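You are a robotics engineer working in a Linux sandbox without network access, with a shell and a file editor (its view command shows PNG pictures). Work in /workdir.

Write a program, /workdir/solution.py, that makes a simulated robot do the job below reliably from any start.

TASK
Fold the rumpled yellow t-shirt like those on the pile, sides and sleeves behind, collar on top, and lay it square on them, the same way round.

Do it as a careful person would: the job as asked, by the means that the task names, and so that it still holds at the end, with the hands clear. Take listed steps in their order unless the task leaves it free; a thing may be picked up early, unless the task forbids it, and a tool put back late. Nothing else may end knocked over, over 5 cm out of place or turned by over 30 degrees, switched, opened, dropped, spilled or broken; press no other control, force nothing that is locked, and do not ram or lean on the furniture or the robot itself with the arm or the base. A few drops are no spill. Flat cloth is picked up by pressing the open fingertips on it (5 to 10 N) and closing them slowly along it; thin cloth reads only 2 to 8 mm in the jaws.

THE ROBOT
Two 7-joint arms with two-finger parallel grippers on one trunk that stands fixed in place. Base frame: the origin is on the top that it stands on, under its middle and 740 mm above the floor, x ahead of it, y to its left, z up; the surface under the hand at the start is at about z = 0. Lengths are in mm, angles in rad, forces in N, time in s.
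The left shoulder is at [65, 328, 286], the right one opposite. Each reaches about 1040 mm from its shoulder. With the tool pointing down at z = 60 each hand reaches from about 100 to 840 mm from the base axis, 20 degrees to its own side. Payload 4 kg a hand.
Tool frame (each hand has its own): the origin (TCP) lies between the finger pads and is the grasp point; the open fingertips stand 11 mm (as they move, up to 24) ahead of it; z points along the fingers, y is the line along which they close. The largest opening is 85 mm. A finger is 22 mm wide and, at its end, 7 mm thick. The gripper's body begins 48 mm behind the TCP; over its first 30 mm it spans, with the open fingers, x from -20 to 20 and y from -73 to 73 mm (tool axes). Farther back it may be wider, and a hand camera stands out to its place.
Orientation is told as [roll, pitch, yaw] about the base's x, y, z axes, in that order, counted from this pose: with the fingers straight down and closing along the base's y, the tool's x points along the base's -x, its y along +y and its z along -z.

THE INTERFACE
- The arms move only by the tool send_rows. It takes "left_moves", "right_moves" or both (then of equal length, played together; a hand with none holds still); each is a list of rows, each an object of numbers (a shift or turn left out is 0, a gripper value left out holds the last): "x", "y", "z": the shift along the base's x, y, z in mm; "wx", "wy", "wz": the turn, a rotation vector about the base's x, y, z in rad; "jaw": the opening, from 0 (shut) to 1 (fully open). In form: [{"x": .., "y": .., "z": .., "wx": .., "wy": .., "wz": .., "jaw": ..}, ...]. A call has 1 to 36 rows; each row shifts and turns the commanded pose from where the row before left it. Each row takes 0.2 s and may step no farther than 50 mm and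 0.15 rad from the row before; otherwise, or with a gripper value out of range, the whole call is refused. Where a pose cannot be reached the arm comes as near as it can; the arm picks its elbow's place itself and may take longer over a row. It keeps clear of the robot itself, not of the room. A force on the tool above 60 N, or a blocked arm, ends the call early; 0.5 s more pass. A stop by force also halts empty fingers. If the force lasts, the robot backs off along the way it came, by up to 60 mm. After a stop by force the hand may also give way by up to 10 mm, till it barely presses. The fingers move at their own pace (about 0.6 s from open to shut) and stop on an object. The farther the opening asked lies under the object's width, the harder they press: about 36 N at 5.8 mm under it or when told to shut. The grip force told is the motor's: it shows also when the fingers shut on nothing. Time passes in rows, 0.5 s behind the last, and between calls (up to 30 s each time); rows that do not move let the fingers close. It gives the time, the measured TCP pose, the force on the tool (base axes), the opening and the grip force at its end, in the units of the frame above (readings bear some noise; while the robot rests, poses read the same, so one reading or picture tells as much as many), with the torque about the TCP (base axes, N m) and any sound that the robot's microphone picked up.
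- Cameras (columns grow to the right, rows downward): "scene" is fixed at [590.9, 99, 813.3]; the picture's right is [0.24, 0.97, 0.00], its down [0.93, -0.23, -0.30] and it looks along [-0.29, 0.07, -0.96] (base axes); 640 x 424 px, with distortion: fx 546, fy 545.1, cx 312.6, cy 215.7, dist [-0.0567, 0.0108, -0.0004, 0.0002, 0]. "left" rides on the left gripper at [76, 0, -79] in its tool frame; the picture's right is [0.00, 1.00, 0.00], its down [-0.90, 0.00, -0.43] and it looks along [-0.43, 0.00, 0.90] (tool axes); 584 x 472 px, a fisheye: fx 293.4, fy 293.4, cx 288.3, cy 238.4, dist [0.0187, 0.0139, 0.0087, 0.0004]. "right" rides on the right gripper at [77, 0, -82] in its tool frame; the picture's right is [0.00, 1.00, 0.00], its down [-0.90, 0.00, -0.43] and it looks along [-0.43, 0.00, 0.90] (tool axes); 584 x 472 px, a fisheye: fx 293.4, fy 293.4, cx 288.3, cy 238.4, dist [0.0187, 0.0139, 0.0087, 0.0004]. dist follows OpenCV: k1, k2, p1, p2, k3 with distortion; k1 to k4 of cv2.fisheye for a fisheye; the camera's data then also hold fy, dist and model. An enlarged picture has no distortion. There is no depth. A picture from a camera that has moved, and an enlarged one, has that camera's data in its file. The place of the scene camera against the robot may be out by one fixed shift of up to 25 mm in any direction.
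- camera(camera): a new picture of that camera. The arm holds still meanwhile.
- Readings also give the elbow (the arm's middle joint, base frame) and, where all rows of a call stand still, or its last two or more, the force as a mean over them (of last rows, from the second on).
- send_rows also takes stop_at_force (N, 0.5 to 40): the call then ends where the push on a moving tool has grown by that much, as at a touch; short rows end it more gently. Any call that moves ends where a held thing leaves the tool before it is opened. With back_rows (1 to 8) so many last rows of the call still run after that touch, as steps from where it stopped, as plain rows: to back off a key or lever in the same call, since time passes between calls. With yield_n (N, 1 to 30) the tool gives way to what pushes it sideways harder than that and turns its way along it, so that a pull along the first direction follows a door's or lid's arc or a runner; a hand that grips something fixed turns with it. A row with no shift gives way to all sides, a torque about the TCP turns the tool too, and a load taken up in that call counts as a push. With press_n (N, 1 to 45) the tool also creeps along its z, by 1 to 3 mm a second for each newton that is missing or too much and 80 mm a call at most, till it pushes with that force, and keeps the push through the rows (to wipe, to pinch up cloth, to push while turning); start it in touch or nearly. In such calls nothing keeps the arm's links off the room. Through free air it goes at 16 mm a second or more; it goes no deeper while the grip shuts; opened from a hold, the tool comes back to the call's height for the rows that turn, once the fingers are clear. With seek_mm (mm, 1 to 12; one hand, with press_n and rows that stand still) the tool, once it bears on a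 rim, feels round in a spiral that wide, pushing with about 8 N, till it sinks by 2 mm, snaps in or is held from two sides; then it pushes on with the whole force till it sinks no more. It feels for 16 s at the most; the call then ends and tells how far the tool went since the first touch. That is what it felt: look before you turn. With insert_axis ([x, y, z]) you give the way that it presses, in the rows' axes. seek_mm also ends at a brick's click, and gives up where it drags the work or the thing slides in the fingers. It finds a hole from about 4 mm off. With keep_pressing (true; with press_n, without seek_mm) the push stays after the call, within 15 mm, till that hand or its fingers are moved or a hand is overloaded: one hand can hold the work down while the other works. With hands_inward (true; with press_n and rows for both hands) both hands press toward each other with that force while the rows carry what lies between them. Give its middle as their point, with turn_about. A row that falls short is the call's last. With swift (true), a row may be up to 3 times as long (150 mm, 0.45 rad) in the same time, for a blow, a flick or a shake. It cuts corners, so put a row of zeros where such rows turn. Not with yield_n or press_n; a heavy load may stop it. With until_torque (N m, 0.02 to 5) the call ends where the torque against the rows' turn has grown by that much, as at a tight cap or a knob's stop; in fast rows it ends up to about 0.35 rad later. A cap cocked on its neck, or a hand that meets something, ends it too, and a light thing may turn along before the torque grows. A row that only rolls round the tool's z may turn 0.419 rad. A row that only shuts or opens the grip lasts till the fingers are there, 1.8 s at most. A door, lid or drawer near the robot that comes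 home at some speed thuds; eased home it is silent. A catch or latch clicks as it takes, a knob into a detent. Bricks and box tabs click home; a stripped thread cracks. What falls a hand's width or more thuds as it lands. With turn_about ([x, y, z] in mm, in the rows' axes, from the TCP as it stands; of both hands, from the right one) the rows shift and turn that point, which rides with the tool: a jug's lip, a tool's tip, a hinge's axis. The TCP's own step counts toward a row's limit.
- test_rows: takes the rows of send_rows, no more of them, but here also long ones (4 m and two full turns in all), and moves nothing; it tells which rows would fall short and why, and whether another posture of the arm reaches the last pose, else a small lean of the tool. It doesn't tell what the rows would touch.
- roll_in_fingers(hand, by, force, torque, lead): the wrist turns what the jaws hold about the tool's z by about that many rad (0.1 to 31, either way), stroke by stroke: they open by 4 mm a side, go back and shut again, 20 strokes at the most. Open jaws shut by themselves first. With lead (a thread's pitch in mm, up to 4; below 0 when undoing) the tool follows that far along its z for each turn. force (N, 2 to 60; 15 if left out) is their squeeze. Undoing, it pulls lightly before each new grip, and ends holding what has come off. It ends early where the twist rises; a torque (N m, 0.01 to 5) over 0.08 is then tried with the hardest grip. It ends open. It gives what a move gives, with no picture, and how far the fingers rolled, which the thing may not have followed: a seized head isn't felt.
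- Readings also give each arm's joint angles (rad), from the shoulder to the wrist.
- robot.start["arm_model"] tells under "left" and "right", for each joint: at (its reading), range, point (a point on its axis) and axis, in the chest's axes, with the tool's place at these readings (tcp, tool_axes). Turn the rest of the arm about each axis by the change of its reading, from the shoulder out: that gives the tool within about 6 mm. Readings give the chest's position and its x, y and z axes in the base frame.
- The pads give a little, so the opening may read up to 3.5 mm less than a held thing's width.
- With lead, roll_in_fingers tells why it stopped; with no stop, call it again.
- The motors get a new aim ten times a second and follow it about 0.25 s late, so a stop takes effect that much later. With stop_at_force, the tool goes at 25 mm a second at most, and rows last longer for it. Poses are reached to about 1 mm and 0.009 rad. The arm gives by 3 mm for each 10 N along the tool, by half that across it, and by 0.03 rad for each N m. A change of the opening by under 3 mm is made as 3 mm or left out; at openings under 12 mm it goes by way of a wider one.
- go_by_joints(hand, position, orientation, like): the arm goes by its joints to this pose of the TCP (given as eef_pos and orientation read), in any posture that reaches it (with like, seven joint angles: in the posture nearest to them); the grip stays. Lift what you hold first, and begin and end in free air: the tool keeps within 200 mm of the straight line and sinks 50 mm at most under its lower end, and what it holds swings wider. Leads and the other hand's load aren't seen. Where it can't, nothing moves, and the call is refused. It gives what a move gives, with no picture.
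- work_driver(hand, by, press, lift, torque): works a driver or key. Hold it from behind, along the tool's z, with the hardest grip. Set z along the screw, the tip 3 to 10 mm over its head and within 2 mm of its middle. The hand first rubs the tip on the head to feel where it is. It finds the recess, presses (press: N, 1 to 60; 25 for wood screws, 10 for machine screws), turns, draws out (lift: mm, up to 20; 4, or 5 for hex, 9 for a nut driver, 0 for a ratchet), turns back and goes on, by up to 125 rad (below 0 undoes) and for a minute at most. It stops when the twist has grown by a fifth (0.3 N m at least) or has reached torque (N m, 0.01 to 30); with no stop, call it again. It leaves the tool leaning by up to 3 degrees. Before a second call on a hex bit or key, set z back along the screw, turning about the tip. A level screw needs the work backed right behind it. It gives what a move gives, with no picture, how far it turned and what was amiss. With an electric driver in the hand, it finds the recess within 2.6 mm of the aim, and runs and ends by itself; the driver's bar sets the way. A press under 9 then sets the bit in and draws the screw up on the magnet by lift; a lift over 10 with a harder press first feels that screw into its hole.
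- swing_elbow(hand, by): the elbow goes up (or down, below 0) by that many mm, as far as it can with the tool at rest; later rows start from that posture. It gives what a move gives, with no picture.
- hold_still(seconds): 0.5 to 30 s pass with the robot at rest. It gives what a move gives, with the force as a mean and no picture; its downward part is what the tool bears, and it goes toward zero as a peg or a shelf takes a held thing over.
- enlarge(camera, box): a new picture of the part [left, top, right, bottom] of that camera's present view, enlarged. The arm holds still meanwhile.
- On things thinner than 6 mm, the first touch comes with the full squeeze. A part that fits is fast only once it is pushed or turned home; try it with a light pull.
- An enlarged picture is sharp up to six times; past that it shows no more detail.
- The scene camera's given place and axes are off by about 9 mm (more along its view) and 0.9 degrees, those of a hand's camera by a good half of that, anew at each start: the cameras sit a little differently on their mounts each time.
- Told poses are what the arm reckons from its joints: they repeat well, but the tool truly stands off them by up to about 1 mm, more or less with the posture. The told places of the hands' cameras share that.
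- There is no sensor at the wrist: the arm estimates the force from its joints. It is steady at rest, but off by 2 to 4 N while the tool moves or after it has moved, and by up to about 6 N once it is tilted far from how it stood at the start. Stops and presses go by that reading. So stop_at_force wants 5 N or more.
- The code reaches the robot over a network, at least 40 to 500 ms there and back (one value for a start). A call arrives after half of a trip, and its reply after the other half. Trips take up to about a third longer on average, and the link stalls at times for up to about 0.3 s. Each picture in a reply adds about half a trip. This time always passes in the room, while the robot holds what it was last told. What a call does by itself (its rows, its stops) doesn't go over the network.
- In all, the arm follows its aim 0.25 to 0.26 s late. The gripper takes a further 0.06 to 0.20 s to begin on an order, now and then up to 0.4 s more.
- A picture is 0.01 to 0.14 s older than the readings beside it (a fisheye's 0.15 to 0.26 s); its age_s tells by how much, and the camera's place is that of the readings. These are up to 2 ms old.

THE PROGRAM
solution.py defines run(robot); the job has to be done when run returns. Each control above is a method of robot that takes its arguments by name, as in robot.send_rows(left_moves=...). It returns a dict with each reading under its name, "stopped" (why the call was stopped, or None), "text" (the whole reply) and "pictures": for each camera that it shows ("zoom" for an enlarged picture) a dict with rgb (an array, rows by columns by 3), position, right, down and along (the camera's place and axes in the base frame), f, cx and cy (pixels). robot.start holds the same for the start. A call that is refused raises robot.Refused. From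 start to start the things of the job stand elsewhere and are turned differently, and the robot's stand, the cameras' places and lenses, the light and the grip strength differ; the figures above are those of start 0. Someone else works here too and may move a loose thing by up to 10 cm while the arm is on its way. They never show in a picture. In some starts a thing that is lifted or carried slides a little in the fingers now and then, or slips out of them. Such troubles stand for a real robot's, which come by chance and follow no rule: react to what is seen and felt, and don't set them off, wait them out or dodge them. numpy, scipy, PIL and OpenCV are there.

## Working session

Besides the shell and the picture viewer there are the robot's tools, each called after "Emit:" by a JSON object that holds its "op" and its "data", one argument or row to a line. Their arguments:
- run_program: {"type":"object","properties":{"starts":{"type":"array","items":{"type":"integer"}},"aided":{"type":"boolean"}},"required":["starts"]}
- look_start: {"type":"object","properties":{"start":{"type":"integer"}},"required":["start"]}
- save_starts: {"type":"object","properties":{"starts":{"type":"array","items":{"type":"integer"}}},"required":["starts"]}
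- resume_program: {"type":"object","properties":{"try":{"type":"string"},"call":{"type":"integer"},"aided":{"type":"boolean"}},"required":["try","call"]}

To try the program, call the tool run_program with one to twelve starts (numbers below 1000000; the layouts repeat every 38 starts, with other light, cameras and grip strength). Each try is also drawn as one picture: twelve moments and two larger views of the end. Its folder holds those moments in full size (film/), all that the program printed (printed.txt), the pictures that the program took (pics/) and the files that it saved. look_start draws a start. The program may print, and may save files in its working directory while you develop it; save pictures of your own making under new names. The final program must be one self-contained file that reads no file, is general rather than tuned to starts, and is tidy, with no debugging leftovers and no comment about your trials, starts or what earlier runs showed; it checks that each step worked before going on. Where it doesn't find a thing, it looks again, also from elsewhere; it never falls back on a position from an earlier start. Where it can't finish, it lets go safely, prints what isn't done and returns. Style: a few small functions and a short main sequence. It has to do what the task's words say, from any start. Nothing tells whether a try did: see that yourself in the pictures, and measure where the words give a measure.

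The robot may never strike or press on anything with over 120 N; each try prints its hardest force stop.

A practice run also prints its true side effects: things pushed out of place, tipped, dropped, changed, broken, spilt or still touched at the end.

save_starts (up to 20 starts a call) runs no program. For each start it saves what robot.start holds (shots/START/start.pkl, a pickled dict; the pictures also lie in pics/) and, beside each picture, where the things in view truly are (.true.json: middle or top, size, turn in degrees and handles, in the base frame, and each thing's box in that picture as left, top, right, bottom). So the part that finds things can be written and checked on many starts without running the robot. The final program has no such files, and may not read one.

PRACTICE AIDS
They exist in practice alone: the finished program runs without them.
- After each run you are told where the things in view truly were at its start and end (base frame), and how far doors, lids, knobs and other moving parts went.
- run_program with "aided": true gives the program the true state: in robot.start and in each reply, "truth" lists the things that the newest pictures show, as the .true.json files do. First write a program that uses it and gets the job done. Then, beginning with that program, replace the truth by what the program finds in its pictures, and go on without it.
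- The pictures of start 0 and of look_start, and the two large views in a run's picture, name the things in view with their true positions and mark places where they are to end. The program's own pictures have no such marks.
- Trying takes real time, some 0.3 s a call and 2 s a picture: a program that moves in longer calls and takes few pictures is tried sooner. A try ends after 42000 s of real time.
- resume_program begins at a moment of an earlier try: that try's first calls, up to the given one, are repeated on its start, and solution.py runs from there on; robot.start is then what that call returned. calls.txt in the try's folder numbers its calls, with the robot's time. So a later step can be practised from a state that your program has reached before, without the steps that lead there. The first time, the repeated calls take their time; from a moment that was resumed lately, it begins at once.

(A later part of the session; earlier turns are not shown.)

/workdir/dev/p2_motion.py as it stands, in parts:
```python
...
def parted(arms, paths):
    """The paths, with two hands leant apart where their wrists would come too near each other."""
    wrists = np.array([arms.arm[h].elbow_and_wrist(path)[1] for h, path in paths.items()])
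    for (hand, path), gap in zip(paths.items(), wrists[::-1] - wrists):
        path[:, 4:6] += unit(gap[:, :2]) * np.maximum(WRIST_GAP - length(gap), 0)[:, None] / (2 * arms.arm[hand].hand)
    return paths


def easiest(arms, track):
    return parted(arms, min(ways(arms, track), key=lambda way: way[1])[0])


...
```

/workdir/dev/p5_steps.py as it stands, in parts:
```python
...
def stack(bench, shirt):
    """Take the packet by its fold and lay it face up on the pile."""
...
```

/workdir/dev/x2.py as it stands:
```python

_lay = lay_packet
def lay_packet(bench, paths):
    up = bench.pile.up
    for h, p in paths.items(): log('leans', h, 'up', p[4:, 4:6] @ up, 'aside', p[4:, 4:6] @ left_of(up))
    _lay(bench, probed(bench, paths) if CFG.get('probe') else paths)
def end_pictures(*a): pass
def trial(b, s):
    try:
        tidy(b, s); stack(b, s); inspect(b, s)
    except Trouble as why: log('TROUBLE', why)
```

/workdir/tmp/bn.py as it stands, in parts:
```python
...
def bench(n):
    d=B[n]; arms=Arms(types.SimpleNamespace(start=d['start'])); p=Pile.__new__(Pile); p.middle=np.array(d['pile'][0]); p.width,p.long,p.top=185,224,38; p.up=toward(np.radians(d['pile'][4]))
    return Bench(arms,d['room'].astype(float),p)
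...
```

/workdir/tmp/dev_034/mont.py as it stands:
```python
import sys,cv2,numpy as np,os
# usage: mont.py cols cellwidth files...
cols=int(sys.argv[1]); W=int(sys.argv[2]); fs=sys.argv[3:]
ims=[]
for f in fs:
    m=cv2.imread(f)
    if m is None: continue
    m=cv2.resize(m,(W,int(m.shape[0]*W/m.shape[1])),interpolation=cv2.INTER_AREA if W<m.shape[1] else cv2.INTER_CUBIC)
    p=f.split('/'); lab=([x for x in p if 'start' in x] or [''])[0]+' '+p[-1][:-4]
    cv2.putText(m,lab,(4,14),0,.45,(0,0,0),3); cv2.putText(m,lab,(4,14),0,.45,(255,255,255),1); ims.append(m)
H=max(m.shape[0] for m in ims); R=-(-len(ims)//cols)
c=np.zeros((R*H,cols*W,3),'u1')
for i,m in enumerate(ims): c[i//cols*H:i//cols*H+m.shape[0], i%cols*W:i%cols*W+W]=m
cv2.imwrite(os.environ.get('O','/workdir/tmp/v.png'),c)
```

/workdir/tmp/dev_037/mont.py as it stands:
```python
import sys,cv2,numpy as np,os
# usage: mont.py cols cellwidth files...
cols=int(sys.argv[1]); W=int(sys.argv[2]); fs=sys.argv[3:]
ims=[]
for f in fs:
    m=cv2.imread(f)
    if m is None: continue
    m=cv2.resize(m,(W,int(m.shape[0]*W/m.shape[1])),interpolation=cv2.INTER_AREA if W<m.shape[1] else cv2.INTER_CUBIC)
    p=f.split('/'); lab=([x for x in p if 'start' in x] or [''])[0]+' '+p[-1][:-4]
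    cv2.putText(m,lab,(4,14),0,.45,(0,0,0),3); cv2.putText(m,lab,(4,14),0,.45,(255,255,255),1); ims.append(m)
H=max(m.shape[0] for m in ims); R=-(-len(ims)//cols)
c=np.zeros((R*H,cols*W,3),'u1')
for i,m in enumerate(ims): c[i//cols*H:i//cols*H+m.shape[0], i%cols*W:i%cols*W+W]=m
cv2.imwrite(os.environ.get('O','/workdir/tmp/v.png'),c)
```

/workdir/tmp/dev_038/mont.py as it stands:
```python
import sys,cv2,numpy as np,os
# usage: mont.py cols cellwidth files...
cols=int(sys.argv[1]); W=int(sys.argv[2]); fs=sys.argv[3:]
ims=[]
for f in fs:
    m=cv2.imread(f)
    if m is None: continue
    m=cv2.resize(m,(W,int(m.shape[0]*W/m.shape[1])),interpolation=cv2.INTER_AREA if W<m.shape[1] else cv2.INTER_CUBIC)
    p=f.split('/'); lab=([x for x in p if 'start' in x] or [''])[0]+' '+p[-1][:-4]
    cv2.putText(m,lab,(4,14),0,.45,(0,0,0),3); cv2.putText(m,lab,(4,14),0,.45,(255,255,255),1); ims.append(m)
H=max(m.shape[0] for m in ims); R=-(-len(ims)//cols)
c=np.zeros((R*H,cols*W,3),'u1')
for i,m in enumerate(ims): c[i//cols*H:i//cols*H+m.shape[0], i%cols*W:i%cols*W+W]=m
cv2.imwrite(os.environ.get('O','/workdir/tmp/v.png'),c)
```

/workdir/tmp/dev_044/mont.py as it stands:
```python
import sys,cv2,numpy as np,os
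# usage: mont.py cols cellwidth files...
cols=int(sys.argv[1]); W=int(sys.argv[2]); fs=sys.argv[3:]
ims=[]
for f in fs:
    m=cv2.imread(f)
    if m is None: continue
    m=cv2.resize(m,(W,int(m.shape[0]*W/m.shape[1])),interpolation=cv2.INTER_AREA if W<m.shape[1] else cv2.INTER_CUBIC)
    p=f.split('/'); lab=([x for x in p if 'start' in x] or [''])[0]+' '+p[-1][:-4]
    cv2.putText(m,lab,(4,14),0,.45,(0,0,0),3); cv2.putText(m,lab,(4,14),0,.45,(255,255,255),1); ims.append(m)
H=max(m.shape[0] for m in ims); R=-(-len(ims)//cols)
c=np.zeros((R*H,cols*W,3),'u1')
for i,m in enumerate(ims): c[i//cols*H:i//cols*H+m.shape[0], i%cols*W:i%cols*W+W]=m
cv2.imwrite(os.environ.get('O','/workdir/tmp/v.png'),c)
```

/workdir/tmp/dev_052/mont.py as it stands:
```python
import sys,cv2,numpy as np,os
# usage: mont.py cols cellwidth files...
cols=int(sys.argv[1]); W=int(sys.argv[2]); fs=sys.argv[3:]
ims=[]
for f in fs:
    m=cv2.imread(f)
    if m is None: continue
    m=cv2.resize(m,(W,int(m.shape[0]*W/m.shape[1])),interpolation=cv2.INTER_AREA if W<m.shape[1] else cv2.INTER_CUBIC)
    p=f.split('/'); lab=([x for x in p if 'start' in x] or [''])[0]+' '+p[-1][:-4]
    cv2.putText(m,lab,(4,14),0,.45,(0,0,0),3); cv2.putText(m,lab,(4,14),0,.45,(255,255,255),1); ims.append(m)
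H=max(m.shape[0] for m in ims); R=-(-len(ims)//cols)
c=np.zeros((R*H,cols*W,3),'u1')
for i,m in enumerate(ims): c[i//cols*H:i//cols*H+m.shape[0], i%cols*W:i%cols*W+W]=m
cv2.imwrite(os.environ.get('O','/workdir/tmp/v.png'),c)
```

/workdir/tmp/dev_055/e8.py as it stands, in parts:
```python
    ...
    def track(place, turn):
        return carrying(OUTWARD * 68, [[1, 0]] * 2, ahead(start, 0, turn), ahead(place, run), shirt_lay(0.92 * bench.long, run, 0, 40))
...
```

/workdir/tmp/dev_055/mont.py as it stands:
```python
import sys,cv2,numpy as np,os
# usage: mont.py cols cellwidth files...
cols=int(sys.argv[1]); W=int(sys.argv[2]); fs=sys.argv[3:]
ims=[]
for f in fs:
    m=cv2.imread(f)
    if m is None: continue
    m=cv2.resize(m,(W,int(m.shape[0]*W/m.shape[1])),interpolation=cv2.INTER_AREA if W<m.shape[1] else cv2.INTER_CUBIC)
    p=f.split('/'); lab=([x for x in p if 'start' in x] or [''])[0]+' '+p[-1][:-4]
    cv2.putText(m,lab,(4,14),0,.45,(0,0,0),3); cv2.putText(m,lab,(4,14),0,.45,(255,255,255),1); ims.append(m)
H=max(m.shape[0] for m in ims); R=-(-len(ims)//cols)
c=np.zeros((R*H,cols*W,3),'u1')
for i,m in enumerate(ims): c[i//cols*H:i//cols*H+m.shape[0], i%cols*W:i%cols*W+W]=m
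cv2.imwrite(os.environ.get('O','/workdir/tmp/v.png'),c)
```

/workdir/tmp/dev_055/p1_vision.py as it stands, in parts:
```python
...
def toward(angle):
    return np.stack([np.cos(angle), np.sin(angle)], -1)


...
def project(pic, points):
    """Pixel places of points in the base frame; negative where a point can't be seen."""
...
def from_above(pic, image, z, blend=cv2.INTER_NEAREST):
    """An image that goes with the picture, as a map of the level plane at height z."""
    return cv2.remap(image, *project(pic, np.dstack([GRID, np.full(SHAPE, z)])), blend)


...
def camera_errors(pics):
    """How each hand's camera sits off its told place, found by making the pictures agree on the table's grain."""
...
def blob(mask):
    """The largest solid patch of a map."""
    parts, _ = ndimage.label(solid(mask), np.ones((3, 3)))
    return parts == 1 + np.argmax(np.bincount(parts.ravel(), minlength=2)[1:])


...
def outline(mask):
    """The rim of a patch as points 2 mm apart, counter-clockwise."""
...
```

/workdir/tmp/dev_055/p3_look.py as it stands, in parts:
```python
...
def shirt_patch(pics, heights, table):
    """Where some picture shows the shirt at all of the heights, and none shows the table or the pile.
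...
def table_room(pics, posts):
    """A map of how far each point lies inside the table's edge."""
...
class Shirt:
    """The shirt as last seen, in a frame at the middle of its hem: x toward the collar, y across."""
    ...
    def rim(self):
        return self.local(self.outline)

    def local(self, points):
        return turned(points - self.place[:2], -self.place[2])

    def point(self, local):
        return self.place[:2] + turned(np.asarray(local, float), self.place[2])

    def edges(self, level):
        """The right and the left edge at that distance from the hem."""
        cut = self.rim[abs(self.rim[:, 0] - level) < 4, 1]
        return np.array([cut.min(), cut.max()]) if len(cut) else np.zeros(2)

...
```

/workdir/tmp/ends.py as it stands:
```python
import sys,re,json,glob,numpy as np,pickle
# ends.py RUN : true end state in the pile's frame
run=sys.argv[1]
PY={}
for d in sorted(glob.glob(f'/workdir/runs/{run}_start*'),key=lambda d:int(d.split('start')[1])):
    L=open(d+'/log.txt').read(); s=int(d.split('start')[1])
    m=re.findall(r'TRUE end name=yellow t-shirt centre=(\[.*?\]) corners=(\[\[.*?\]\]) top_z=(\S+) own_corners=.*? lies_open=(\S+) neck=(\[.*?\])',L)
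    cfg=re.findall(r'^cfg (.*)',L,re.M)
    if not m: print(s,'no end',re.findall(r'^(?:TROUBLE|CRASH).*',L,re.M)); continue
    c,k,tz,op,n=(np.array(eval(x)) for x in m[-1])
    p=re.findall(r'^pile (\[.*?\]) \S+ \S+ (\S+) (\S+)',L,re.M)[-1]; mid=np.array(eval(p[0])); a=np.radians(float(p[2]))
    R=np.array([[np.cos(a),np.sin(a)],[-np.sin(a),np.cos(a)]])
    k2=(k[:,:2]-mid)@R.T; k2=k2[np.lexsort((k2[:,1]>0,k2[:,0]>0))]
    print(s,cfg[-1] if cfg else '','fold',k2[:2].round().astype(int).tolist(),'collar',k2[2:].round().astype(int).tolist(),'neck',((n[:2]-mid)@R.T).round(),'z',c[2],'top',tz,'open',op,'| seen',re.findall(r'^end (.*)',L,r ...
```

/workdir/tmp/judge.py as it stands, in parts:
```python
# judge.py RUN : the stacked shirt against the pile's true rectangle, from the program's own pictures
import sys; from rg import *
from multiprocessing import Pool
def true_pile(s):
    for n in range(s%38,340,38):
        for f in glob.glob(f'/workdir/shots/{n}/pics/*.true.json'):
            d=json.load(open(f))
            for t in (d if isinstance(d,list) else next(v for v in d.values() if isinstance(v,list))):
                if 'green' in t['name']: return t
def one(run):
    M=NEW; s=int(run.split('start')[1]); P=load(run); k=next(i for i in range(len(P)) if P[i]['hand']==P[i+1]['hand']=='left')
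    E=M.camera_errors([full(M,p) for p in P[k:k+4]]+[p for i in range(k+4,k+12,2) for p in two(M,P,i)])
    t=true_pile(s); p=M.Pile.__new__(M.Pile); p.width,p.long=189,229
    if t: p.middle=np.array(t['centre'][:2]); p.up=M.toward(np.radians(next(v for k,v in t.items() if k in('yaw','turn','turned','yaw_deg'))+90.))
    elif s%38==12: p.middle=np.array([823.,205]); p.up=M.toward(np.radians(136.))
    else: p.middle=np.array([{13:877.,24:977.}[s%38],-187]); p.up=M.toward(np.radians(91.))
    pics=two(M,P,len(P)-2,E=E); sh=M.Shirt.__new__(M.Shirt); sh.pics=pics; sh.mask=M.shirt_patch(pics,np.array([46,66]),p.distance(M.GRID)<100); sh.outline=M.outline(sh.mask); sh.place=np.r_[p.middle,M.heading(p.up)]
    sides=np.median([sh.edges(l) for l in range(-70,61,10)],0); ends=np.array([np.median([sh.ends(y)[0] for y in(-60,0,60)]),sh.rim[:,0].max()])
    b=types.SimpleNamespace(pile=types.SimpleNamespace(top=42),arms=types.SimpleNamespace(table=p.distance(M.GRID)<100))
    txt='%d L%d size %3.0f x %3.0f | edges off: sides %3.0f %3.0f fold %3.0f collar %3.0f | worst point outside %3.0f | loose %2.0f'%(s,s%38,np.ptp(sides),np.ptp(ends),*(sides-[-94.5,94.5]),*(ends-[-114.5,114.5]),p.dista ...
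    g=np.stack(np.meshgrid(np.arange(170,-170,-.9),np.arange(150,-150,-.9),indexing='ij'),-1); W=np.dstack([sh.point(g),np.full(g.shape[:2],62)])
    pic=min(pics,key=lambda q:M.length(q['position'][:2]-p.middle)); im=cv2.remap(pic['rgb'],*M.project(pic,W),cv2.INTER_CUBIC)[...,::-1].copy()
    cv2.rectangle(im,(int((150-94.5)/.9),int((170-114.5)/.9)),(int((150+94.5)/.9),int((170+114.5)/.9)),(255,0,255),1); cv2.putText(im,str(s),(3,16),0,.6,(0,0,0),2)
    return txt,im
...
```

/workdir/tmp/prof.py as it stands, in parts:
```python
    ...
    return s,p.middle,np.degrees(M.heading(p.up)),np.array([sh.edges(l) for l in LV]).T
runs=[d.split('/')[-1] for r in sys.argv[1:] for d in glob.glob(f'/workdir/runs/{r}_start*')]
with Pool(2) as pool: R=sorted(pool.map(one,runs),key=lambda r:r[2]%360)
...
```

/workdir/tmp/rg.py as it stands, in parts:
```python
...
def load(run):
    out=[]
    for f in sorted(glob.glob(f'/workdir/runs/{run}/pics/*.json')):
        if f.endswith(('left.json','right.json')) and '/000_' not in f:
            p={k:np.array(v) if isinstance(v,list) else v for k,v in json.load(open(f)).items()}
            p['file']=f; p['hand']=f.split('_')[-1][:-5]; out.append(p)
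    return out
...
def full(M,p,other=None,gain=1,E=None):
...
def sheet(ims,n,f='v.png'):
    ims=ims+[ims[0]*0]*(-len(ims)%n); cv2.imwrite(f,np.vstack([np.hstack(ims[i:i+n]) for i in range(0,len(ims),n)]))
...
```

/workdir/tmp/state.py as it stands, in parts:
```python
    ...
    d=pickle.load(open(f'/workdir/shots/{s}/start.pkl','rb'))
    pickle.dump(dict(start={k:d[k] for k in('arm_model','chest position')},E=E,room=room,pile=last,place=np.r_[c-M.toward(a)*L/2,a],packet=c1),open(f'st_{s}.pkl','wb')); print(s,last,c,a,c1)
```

View /workdir/tmp/v.png

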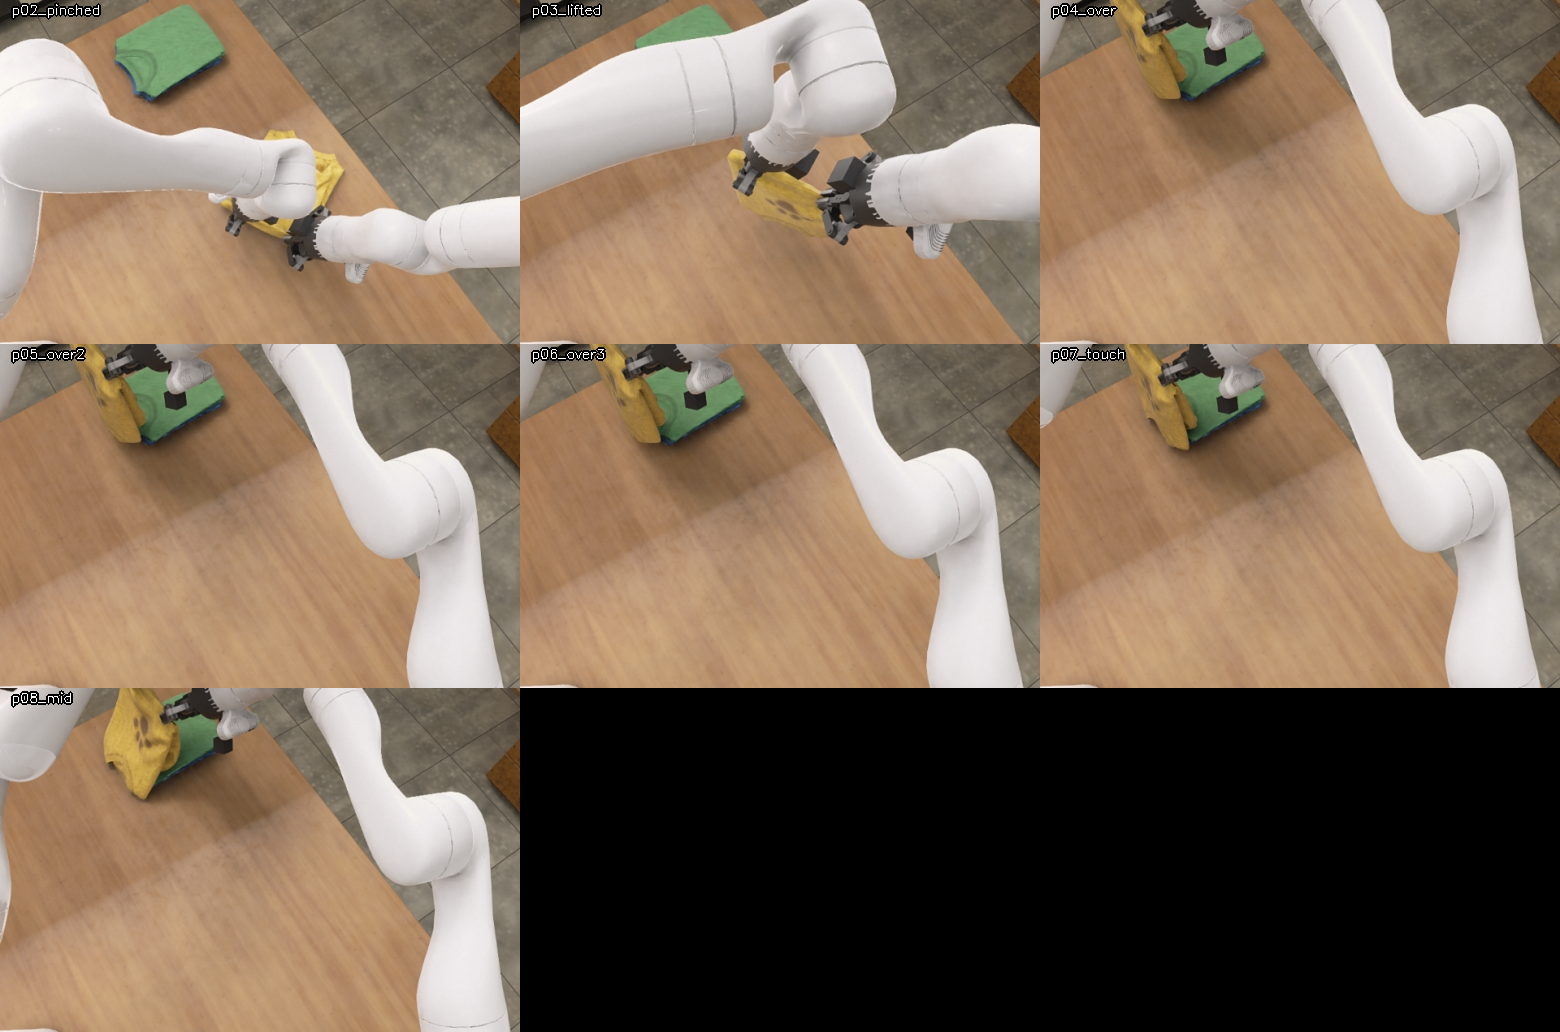

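```bash
cd /workdir/dev; cat >> x2.py <<'E'


def packet_paths(bench, track):
    up, across = bench.pile.up, toward(track[:, 0, 3])
    aside = np.mean([path[-1, 4:6] @ across[-1] for path in easiest(bench.arms, track).values()])
    far = np.interp(abs(aside), [0.8, 1.1], [0, 1])
    track[..., :2] -= 16 * far * np.sign(aside) * across[:, None]
    track[4:, :, :2] -= 11 * aside * across[-1] + 6 * far * up
    paths = easiest(bench.arms, track)
    if CFG.get('even'):
        least = np.minimum(*(path[4:, 4:6] @ up for path in paths.values()))
        for path in paths.values():
            path[4:, 4:6] += CFG['even'] * (least - path[4:, 4:6] @ up)[:, None] * up
    mean = np.mean([path[-1, 4:6] @ up for path in paths.values()])
    for path in paths.values():
        early = 0.6 * np.clip(path[-1, 4:6] @ across[-1], -0.8, 0.8)
        path[:4, 4:6] += early * across[:4]
        path[0, 2] += 8 * abs(early)
        path[-2:, :2] += 16 * (1 - far) * (0.5 - (mean if CFG.get('mean') else path[-1, 4:6] @ up)) * up
    return parted(bench.arms, paths)
E
python3 rs2.py "[dict(s=782,mean=1),dict(s=782,even=1)]"; cd ../tmp; python3 ends.py 053 | cut -c1-200; python3 ends.py 043 | cut -c1-200
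```

```text
48 {'ROUNDS': 1, 'probe': 2} fold [[-130, -79], [-111, 97]] collar [[105, -88], [98, 105]] neck [109. -11.] z 54.0 top 74.0 open 0.33 | seen [-88.1, 104.98] [-123.25, 113.61] loose 4.09 fill 0.86
50 {'ROUNDS': 1, 'probe': 2} fold [[-121, -84], [-116, 89]] collar [[114, -82], [106, 100]] neck [121.   1.] z 56.0 top 82.0 open 0.34 | seen [-96.56, 93.15] [-126.16, 119.11] loose 10.69 fill 0.87
55 {'ROUNDS': 1, 'probe': 2} fold [[-113, -91], [-105, 96]] collar [[105, -84], [108, 82]] neck [112.  -9.] z 55.0 top 75.0 open 0.29 | seen [-80.79, 88.89] [-110.63, 117.33] loose 1.81 fill 0.93
86 {'ROUNDS': 1, 'probe': 2} fold [[-113, -84], [-110, 97]] collar [[110, -78], [103, 100]] neck [119.   5.] z 55.0 top 75.0 open 0.31 | seen [-87.65, 100.73] [-118.04, 113.57] loose 4.91 fill 0.92
88 {'ROUNDS': 1, 'probe': 2} fold [[-117, -79], [-107, 98]] collar [[119, -73], [101, 109]] neck [119.  15.] z 56.0 top 78.0 open 0.31 | seen [-82.96, 100.94] [-118.07, 115.39] loose 5.05 fill 0.93
96 {'ROUNDS': 1, 'probe': 2} fold [[-116, -82], [-107, 87]] collar [[104, -91], [92, 102]] neck [116.   5.] z 55.0 top 77.0 open 0.3 | seen [-86.75, 93.23] [-120.71, 111.51] loose 9.69 fill 0.9
134 {'ROUNDS': 1, 'probe': 2} fold [[-117, -94], [-108, 87]] collar [[98, -88], [80, 100]] neck [105.   6.] z 57.0 top 81.0 open 0.3 | seen [-91.3, 92.78] [-124.86, 107.06] loose 8.04 fill 0.92
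279 {'ROUNDS': 1, 'probe': 2} fold [[-119, -83], [-115, 92]] collar [[100, -104], [107, 82]] neck [112.  -7.] z 55.0 top 81.0 open 0.32 | seen [-93.85, 104.94] [-117.29, 112.75] loose 3.57 fill 0.9
325 {'ROUNDS': 1, 'probe': 2} fold [[-117, -83], [-100, 94]] collar [[103, -106], [111, 90]] neck [116. -18.] z 56.0 top 77.0 open 0.31 | seen [-92.7, 93.39] [-114.04, 107.52] loose 2.58 fill 0.91
438 {'ROUNDS': 1, 'probe': 2} fold [[-116, -86], [-103, 92]] collar [[111, -78], [96, 99]] neck [118.  20.] z 56.0 top 81.0 open 0.32 | seen [-92.09, 93.97] [-125.86, 114.21] loose 11.09 fill 0.88
580 {'ROUNDS': 1, 'probe': 2} fold [[-113, -79], [-105, 96]] collar [[109, -79], [105, 86]] neck [112.  -1.] z 57.0 top 81.0 open 0.29 | seen [-84.77, 87.88] [-117.35, 114.47] loose 3.81 fill 0.9
582 {'ROUNDS': 1, 'probe': 2} fold [[-123, -86], [-109, 94]] collar [[112, -79], [112, 96]] neck [118.  -2.] z 54.0 top 75.0 open 0.32 | seen [-84.85, 97.63] [-113.93, 120.34] loose 9.04 fill 0.87
428 {'ROUNDS': 2} fold [[-124, -81], [-120, 93]] collar [[98, -78], [100, 97]] neck [107.   8.] z 56.0 top 79.0 open 0.31 | seen [-85.22, 99.4] [-128.78, 110.16] loose 10.2 fill 0.84
430 {'ROUNDS': 2} fold [[-112, -84], [-120, 96]] collar [[97, -91], [91, 109]] neck [106.  13.] z 53.0 top 73.0 open 0.34 | seen [-88.17, 108.92] [-117.48, 110.83] loose 8.62 fill 0.89
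431 {'ROUNDS': 2} fold [[-124, -73], [-126, 98]] collar [[91, -84], [80, 101]] neck [95. 13.] z 55.0 top 78.0 open 0.29 | seen [-84.8, 97.47] [-125.22, 98.62] loose 5.02 fill 0.89
440 {'ROUNDS': 2} fold [[-110, -85], [-105, 98]] collar [[116, -72], [104, 101]] neck [119.   6.] z 54.0 top 74.0 open 0.31 | seen [-78.38, 101.37] [-110.49, 113.43] loose 3.34 fill 0.92
442 no end ['TROUBLE the hands did not get to the cloth', 'TROUBLE the shirt does not come to lie flat', 'TROUBLE the shirt does not come to lie flat']
446 {'ROUNDS': 2} fold [[-114, -97], [-126, 91]] collar [[95, -82], [93, 102]] neck [103.   9.] z 56.0 top 77.0 open 0.31 | seen [-87.0, 98.65] [-119.49, 112.46] loose 6.69 fill 0.93
449 {'ROUNDS': 2} fold [[-121, -84], [-120, 91]] collar [[103, -84], [95, 89]] neck [105.   1.] z 56.0 top 77.0 open 0.29 | seen [-79.3, 88.63] [-117.59, 111.09] loose 4.36 fill 0.94
469 {'ROUNDS': 2} fold [[-118, -78], [-122, 92]] collar [[95, -82], [93, 94]] neck [99.  5.] z 55.0 top 79.0 open 0.29 | seen [-78.49, 107.71] [-112.08, 98.56] loose 4.98 fill 0.89
480 {'ROUNDS': 2} fold [[-121, -83], [-103, 104]] collar [[104, -89], [112, 96]] neck [119.  -4.] z 56.0 top 79.0 open 0.32 | seen [-88.4, 92.98] [-119.35, 110.76] loose 7.26 fill 0.91
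507 {'ROUNDS': 2} fold [[-118, -79], [-126, 93]] collar [[95, -79], [77, 107]] neck [94. 21.] z 55.0 top 76.0 open 0.3 | seen [-81.6, 103.74] [-123.65, 98.51] loose 4.63 fill 0.89
518 {'ROUNDS': 2} fold [[-132, -78], [-109, 109]] collar [[105, -92], [108, 104]] neck [118.   7.] z 54.0 top 87.0 open 0.34 | seen [-95.46, 108.07] [-130.17, 110.52] loose 5.27 fill 0.91
556 {'ROUNDS': 2} fold [[-123, -77], [-108, 93]] collar [[111, -75], [98, 109]] neck [118.  13.] z 54.0 top 83.0 open 0.31 | seen [-83.78, 103.72] [-126.9, 107.05] loose 3.72 fill 0.9
```

Emit:
{"op": "resume_program", "data": {
  "try": "056_start782",
  "call": 108,
  "aided": true
}}

```text
start 782: the program ran to its end; ended at 309 s after 16 calls; force stops 0; side effects: none; picture: runs/059_start782/film.png
truly, at the start (base frame, mm): yellow t-shirt middle [495.0, 66.0, 32.0], its own corners (two of the hem, then the upper outer ends) [[420.0, 93.0, 1.0], [490.0, 72.0, 1.0], [501.0, -44.0, 1.0], [475.0, 159.0, 1.0]], the middle of its top edge [563.0, 12.0, 5.0], 21% lying open; folded green t-shirt middle [752.0, 276.0, 31.0], turned 46.0 degrees
truly, at the end (base frame, mm): yellow t-shirt middle [761.0, 262.0, 54.0], its own corners (two of the hem, then the upper outer ends) [[655.0, 276.0, 47.0], [801.0, 371.0, 13.0], [764.0, 339.0, 47.0], [732.0, 276.0, 47.0]], the middle of its top edge [663.0, 342.0, 43.0], 32% lying open
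cfg {'s': 782, 'mean': 1}
carry -0.06 225.56 180.8
leans right up [0.61, 0.59, 0.54, 0.47, 0.43] aside [-0.62, -0.6, -0.65, -0.69, -0.73]
leans left up [0.33, 0.31, 0.17, 0.03, -0.02] aside [-0.3, -0.31, -0.38, -0.45, -0.46]
end [-83.8, 97.01] [-122.37, 114.54] loose 7.82 fill 0.88
```

Emit:
{"op": "resume_program", "data": {
  "try": "056_start782",
  "call": 108,
  "aided": true
}}

```text
start 782: the program ran to its end; ended at 309 s after 16 calls; force stops 0; side effects: none; picture: runs/060_start782/film.png
truly, at the start (base frame, mm): yellow t-shirt middle [495.0, 66.0, 32.0], its own corners (two of the hem, then the upper outer ends) [[420.0, 93.0, 1.0], [490.0, 72.0, 1.0], [501.0, -44.0, 1.0], [475.0, 159.0, 1.0]], the middle of its top edge [563.0, 12.0, 5.0], 21% lying open; folded green t-shirt middle [752.0, 276.0, 31.0], turned 46.0 degrees
truly, at the end (base frame, mm): yellow t-shirt middle [762.0, 259.0, 55.0], its own corners (two of the hem, then the upper outer ends) [[656.0, 268.0, 48.0], [805.0, 369.0, 10.0], [769.0, 342.0, 47.0], [730.0, 274.0, 54.0]], the middle of its top edge [661.0, 338.0, 43.0], 33% lying open
cfg {'s': 782, 'even': 1}
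carry -0.07 224.79 180.61
leans right up [0.33, 0.31, 0.18, 0.03, -0.02] aside [-0.6, -0.6, -0.62, -0.69, -0.71]
leans left up [0.33, 0.31, 0.18, 0.03, -0.02] aside [-0.3, -0.31, -0.39, -0.45, -0.47]
end [-86.32, 103.77] [-122.28, 113.37] loose 5.42 fill 0.89
```

```bash
cd /workdir/tmp; cat ends.py; for r in 058 059 060; do python3 ends.py $r | cut -c1-220; done; python3 ../dev/mont.py 3 520 ../runs/05[89]_start782/d*inspect.png ../runs/060_start782/d*inspect.png
```

```text
import sys,re,json,glob,numpy as np,pickle
# ends.py RUN : true end state in the pile's frame
run=sys.argv[1]
PY={}
for d in sorted(glob.glob(f'/workdir/runs/{run}_start*'),key=lambda d:int(d.split('start')[1])):
    L=open(d+'/log.txt').read(); s=int(d.split('start')[1])
    m=re.findall(r'TRUE end name=yellow t-shirt centre=(\[.*?\]) corners=(\[\[.*?\]\]) top_z=(\S+) own_corners=.*? lies_open=(\S+) neck=(\[.*?\])',L)
    cfg=re.findall(r'^cfg (.*)',L,re.M)
    if not m: print(s,'no end',re.findall(r'^(?:TROUBLE|CRASH).*',L,re.M)); continue
    c,k,tz,op,n=(np.array(eval(x)) for x in m[-1])
    p=re.findall(r'^pile (\[.*?\]) \S+ \S+ (\S+) (\S+)',L,re.M)[-1]; mid=np.array(eval(p[0])); a=np.radians(float(p[2]))
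    R=np.array([[np.cos(a),np.sin(a)],[-np.sin(a),np.cos(a)]])
    k2=(k[:,:2]-mid)@R.T; k2=k2[np.lexsort((k2[:,1]>0,k2[:,0]>0))]
    print(s,cfg[-1] if cfg else '','fold',k2[:2].round().astype(int).tolist(),'collar',k2[2:].round().astype(int).tolist(),'neck',((n[:2]-mid)@R.T).round(),'z',c[2],'top',tz,'open',op,'| seen',re.findall(r'^end (.*)',L,re.M)[-1])
782 {'s': 782, 'probe': 1} fold [[-114, -79], [-112, 92]] collar [[115, -70], [103, 103]] neck [116.  27.] z 55.0 top 80.0 open 0.32 | seen [-86.01, 100.31] [-116.25, 113.55] loose 13.04 fill 0.87
782 {'s': 782, 'mean': 1} fold [[-128, -77], [-105, 96]] collar [[99, -86], [99, 108]] neck [112.  11.] z 54.0 top 75.0 open 0.32 | seen [-83.8, 97.01] [-122.37, 114.54] loose 7.82 fill 0.88
782 {'s': 782, 'even': 1} fold [[-119, -84], [-112, 96]] collar [[102, -80], [99, 104]] neck [110.  16.] z 55.0 top 76.0 open 0.33 | seen [-86.32, 103.77] [-122.28, 113.37] loose 5.42 fill 0.89
```

View /workdir/tmp/v.png

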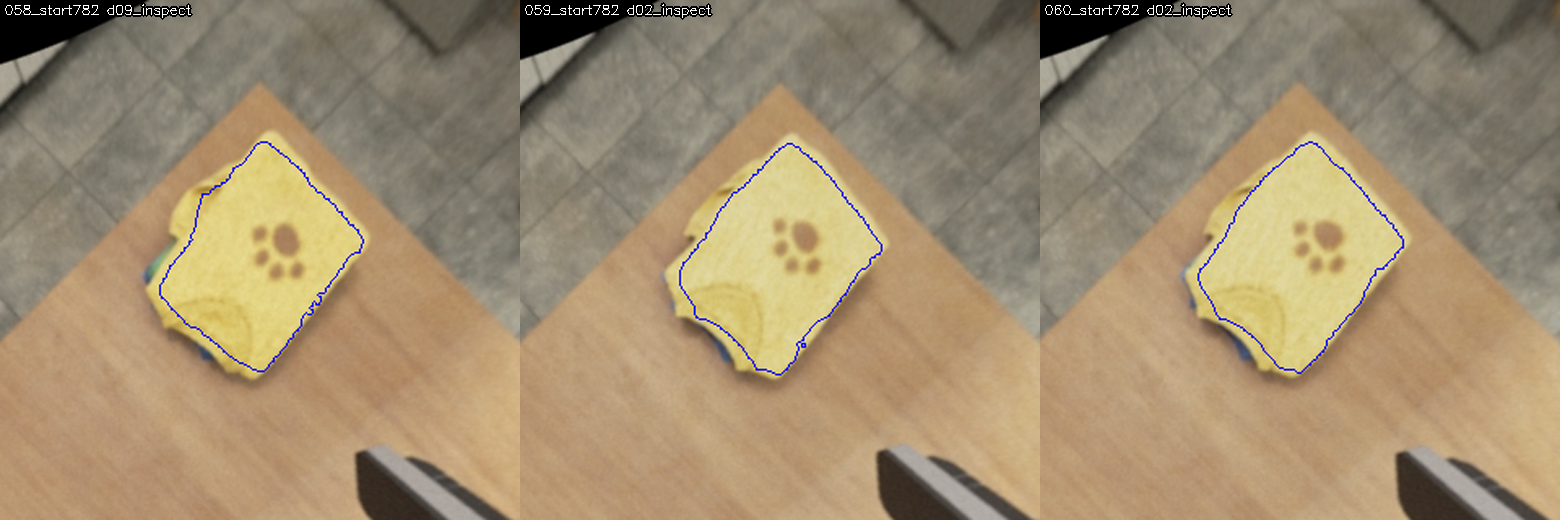

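```bash
cd /workdir/tmp; cat > jut.py <<'E'
import sys,os; from rg import *
from multiprocessing import Pool
src=open('judge.py').read(); exec(src[src.index('def true_pile'):src.index('def one')])
LV=np.arange(-90,81,10)
def one(run):
    M=NEW; s=int(run.split('start')[1]); P=load(run)
    if len(P)<20 : E=pickle.load(open(f'st_{s}.pkl','rb'))['E']; room=pickle.load(open(f'st_{s}.pkl','rb'))['room']
    else:
        k=next(i for i in range(len(P)) if P[i]['hand']==P[i+1]['hand']=='left')
        E=M.camera_errors([full(M,p) for p in P[k:k+4]]+[p for i in range(k+4,k+12,2) for p in two(M,P,i)]); room=M.table_room([p for i in range(k+4,k+12,2) for p in two(M,P,i,E=E)],POSTS)
    t=true_pile(s)
    place=np.r_[t['centre'][:2],np.radians(t['yaw']+90.)] if t else np.r_[823.,205,np.radians(136.)] if s%38==12 else np.r_[{13:877.,24:977.}[s%38],-187,np.radians(91.)]
    pickle.dump((two(M,P,len(P)-2,E=E),room>0,place),open(f'endpk/{run}.pkl','wb'))
os.makedirs('endpk',exist_ok=True)
runs=[d.split('/')[-1] for r in sys.argv[1:] for d in sorted(glob.glob(f'/workdir/runs/{r}_start*'))]
with Pool(2) as pool: pool.map(one,[r for r in runs if not os.path.exists(f'endpk/{r}.pkl')])
M=NEW; ims=[]
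for run in runs:
    pics,table,place=pickle.load(open(f'endpk/{run}.pkl','rb')); sh=M.Shirt.__new__(M.Shirt); sh.place=place; out=[]
    for i,side in enumerate((-1,1)):
        pic=max(pics,key=lambda p:side*sh.local(p['position'][:2])[1]) if 0 else min(pics,key=lambda p:abs(sh.local(p['position'][:2])[1]-side*95))
        sh.outline=M.outline(M.shirt_patch([pic],50,table)); e=side*np.array([sh.edges(l)[i] for l in LV])
        chord=(e-np.linspace(e[0],e[-1],len(e))).max(); out+=[e.max()-np.percentile(e,60),e.max()-np.percentile(e,25),chord]
        if max(out[-2:])>13:
            st=1.1; g=np.stack(np.meshgrid(np.arange(160,-160,-st),np.arange(140,-140,-st),indexing='ij'),-1)
            im=cv2.remap(pic['rgb'],*M.project(pic,np.dstack([sh.point(g),np.full(g.shape[:2],50)])),1)[...,::-1].copy()
            r=sh.rim[side*sh.rim[:,1]>50]; [cv2.circle(im,tuple(int(v) for v in q),0,(255,0,0)) for q in ([140,160]-r[:,::-1])/st]
            cv2.putText(im,run.replace('_start',' ')+' %.0f %.0f %.0f'%tuple(out[-3:]),(3,16),0,.55,(0,0,0),2); ims.append(im)
    print(run,np.round(out).astype(int))
sheet(ims[:24],6)
E
python3 jut.py 038 049 052 055 056 058 059 060
```

```text
038_start412 [ 7 10 10  2  4  2]
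038_start413 [ 2  3  7  5 16 19]
038_start414 [ 4  7  4  5 15 19]
038_start415 [ 2  6 11  4 10  4]
038_start416 [2 4 4 3 7 5]
038_start417 [3 5 6 1 2 1]
038_start418 [ 1  6 15  2  9  3]
038_start419 [ 1 10 15  3  7  5]
038_start420 [ 6 10 10 10 15  3]
038_start421 [5 8 7 2 6 3]
038_start422 [ 8  9 13  2  5  7]
038_start423 [ 3  5  0  3 13  4]
049_start1034 [2 3 3 3 6 8]
049_start1050 [ 4 13  7 11 18 28]
049_start1058 [ 7 10 11  2  4  1]
049_start424 [ 3  7 13  3  7  4]
049_start425 [2 6 3 2 5 6]
049_start427 [1 2 6 1 3 4]
049_start429 [ 2  3  2  2 10  5]
049_start432 [ 2  5  4  5 12  4]
049_start433 [ 1  5  5 10 13 14]Traceback (most recent call last):
  File "/workdir/tmp/jut.py", line 22, in <module>
    sh.outline=M.outline(M.shirt_patch([pic],50,table)); e=side*np.array([sh.edges(l)[i] for l in LV])
               ~~~~~~~~~^^^^^^^^^^^^^^^^^^^^^^^^^^^^^^^
  File "<string>", line 154, in outline
ValueError: max() iterable argument is empty
```

View /workdir/tmp/v.png

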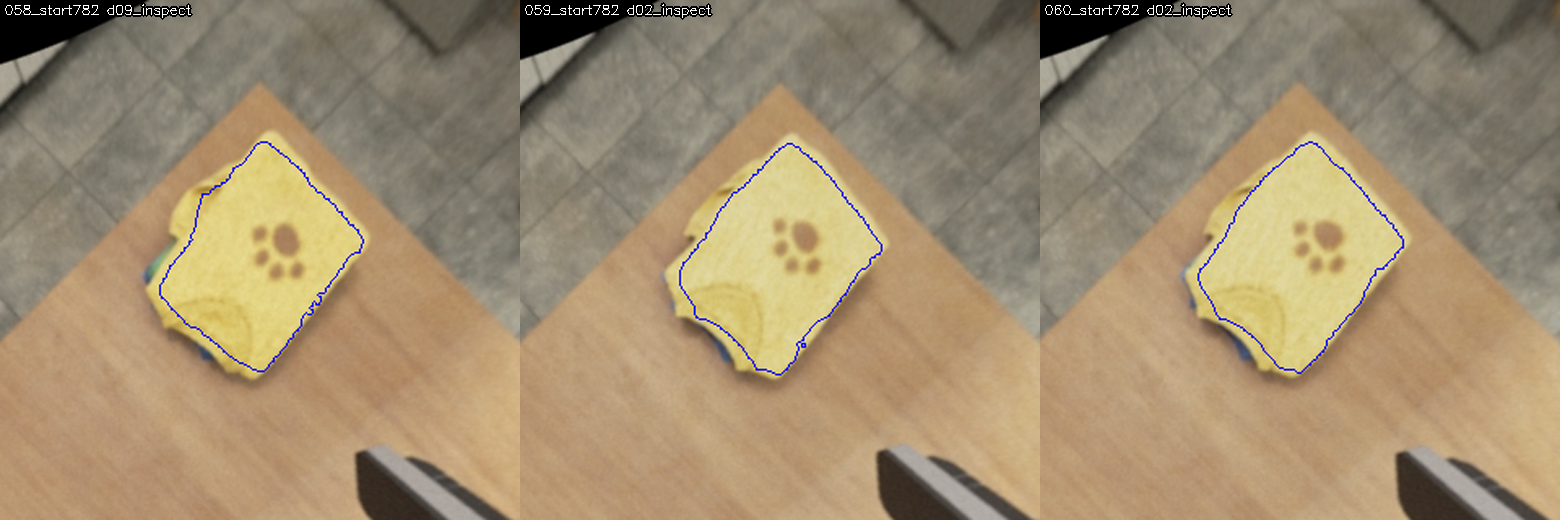

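```bash
cd /workdir/tmp; python3 - <<'E'
s=open('jut.py').read()
s=s[:s.index("M=NEW; ims=[]")]+'''M=NEW; ims=[]
for run in runs:
    pics,table,place=pickle.load(open(f'endpk/{run}.pkl','rb')); sh=M.Shirt.__new__(M.Shirt); sh.place=place; out=[]; both=M.shirt_patch(pics,50,table)
    for i,side in enumerate((-1,1)):
        pic=min(pics,key=lambda p:abs(sh.local(p['position'][:2])[1]-side*95))
        sh.outline=M.outline(M.blob(both|(M.from_above(pic,pic['labels'],50)==M.YELLOW))); e=side*np.array([sh.edges(l)[i] for l in LV])
        chord=(e-np.linspace(e[0],e[-1],len(e))).max(); step=(e[:-2]-e[2:])[:-1].max(); out+=[e.max()-np.percentile(e,60),step,chord]
        if chord>14 or step>10:
            st=1.25; g=np.stack(np.meshgrid(np.arange(160,-160,-st),np.arange(140,-140,-st),indexing='ij'),-1)
            im=cv2.remap(pic['rgb'],*M.project(pic,np.dstack([sh.point(g),np.full(g.shape[:2],50)])),1)[...,::-1].copy()
            r=sh.rim[side*sh.rim[:,1]>50]; [cv2.circle(im,tuple(int(v) for v in q),0,(255,0,0)) for q in ([140,160]-r[:,::-1])/st]
            cv2.putText(im,run.replace('_start',' ')+' %.0f %.0f %.0f'%tuple(out[-3:]),(3,16),0,.55,(0,0,0),2); ims.append((chord,im))
    print(run[:3],run[9:],np.round(out).astype(int),end='; ')
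sheet([m for c,m in sorted(ims,key=lambda t:-t[0])[:21]],7)
'''
open('jut.py','w').write(s)
E
python3 jut.py 038 049 052 055 056 058 059 060
```

```text
038 412 [ 7  8 10  2  1  2]; 038 413 [ 8 10 14  5 14 19]; 038 414 [ 4  6  7  7 11 19]; 038 415 [2 2 7 4 2 4]; 038 416 [2 2 3 3 2 5]; 038 417 [3 3 6 2 1 1]; 038 418 [ 1 12 14  2  4  6]; 038 419 [ 3 11 15  3  3  6]; 038 420 [ 6  3 10 10  3  3]; 038 421 [4 4 7 2 2 3]; 038 422 [ 7  9 11  2  4  5]; 038 423 [3 3 0 3 0 4]; 049 1034 [2 2 3 3 7 9]; 049 1050 [ 3  6  7 11 24 28]; 049 1058 [ 7  9 11  3  0  4]; 049 424 [ 3 10 13  3  4  4]; 049 425 [2 2 3 5 6 5]; 049 427 [1 4 2 3 6 5]; 049 429 [1 2 0 2 1 5]; 049 432 [2 5 2 5 1 4]; 049 433 [ 5 11 10 10 11 14]; 049 434 [3 8 7 2 4 2]; 049 436 [5 3 2 3 2 3]; 049 545 [2 4 5 2 3 6]; 052 435 [1 6 7 2 2 2]; 052 437 [6 7 8 3 1 0]; 052 438 [2 2 2 8 0 0]; 052 439 [2 1 3 2 2 1]; 052 441 [ 5  8 10  2  4  3]; 052 443 [ 4 13 15  3  1  3]; 052 444 [1 2 0 3 6 2]; 052 580 [ 3 18 18  3  0  2]; 052 582 [ 3  1  0  2 20 20]; 052 583 [ 7  5  3  4 10 11]; 052 594 [ 7  5  5  5 11  8]; 052 621 [ 2  4  8  4 13 11]; 055 610 [1 4 4 7 0 4]; 055 611 [ 7 15 19  2  0  1]; 055 613 [ 2  3  2 10  2  1]; 055 622 [2 7 6 3 4 6]; 055 626 [ 6  3  1 19  1  7]; 055 628 [1 1 2 2 1 5]; 055 635 [ 4 11 18  2  1  4]; 055 640 [2 2 3 6 6 8]; 055 648 [ 5  2  1 11  0  2]; 055 664 [2 2 4 3 2 6]; 055 666 [1 2 4 9 6 8]; 055 704 [ 3  4  8 10  0  1]; 056 760 [4 2 2 4 8 7]; 056 761 [6 6 8 2 2 3]; 056 764 [ 6  8 15  1  0  3]; 056 773 [ 3  5  8  5 10 14]; 056 782 [ 5 27 30  5  0  3]; 056 788 [7 7 7 4 3 2]; 056 789 [9 8 6 6 4 5]; 056 790 [ 2 12 10  4  2  6]; 056 791 [2 4 5 4 4 6]; 056 793 [ 4  1  4  7 12 13]; 056 794 [ 1  0  4  4 11 14]; 056 796 [3 3 6 6 4 2]; 058 782 [ 9 22 29  6  0  2]; 059 782 [ 4 21 20  6 -1  1]; 060 782 [ 5 22 21  3  0  4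]; 
```

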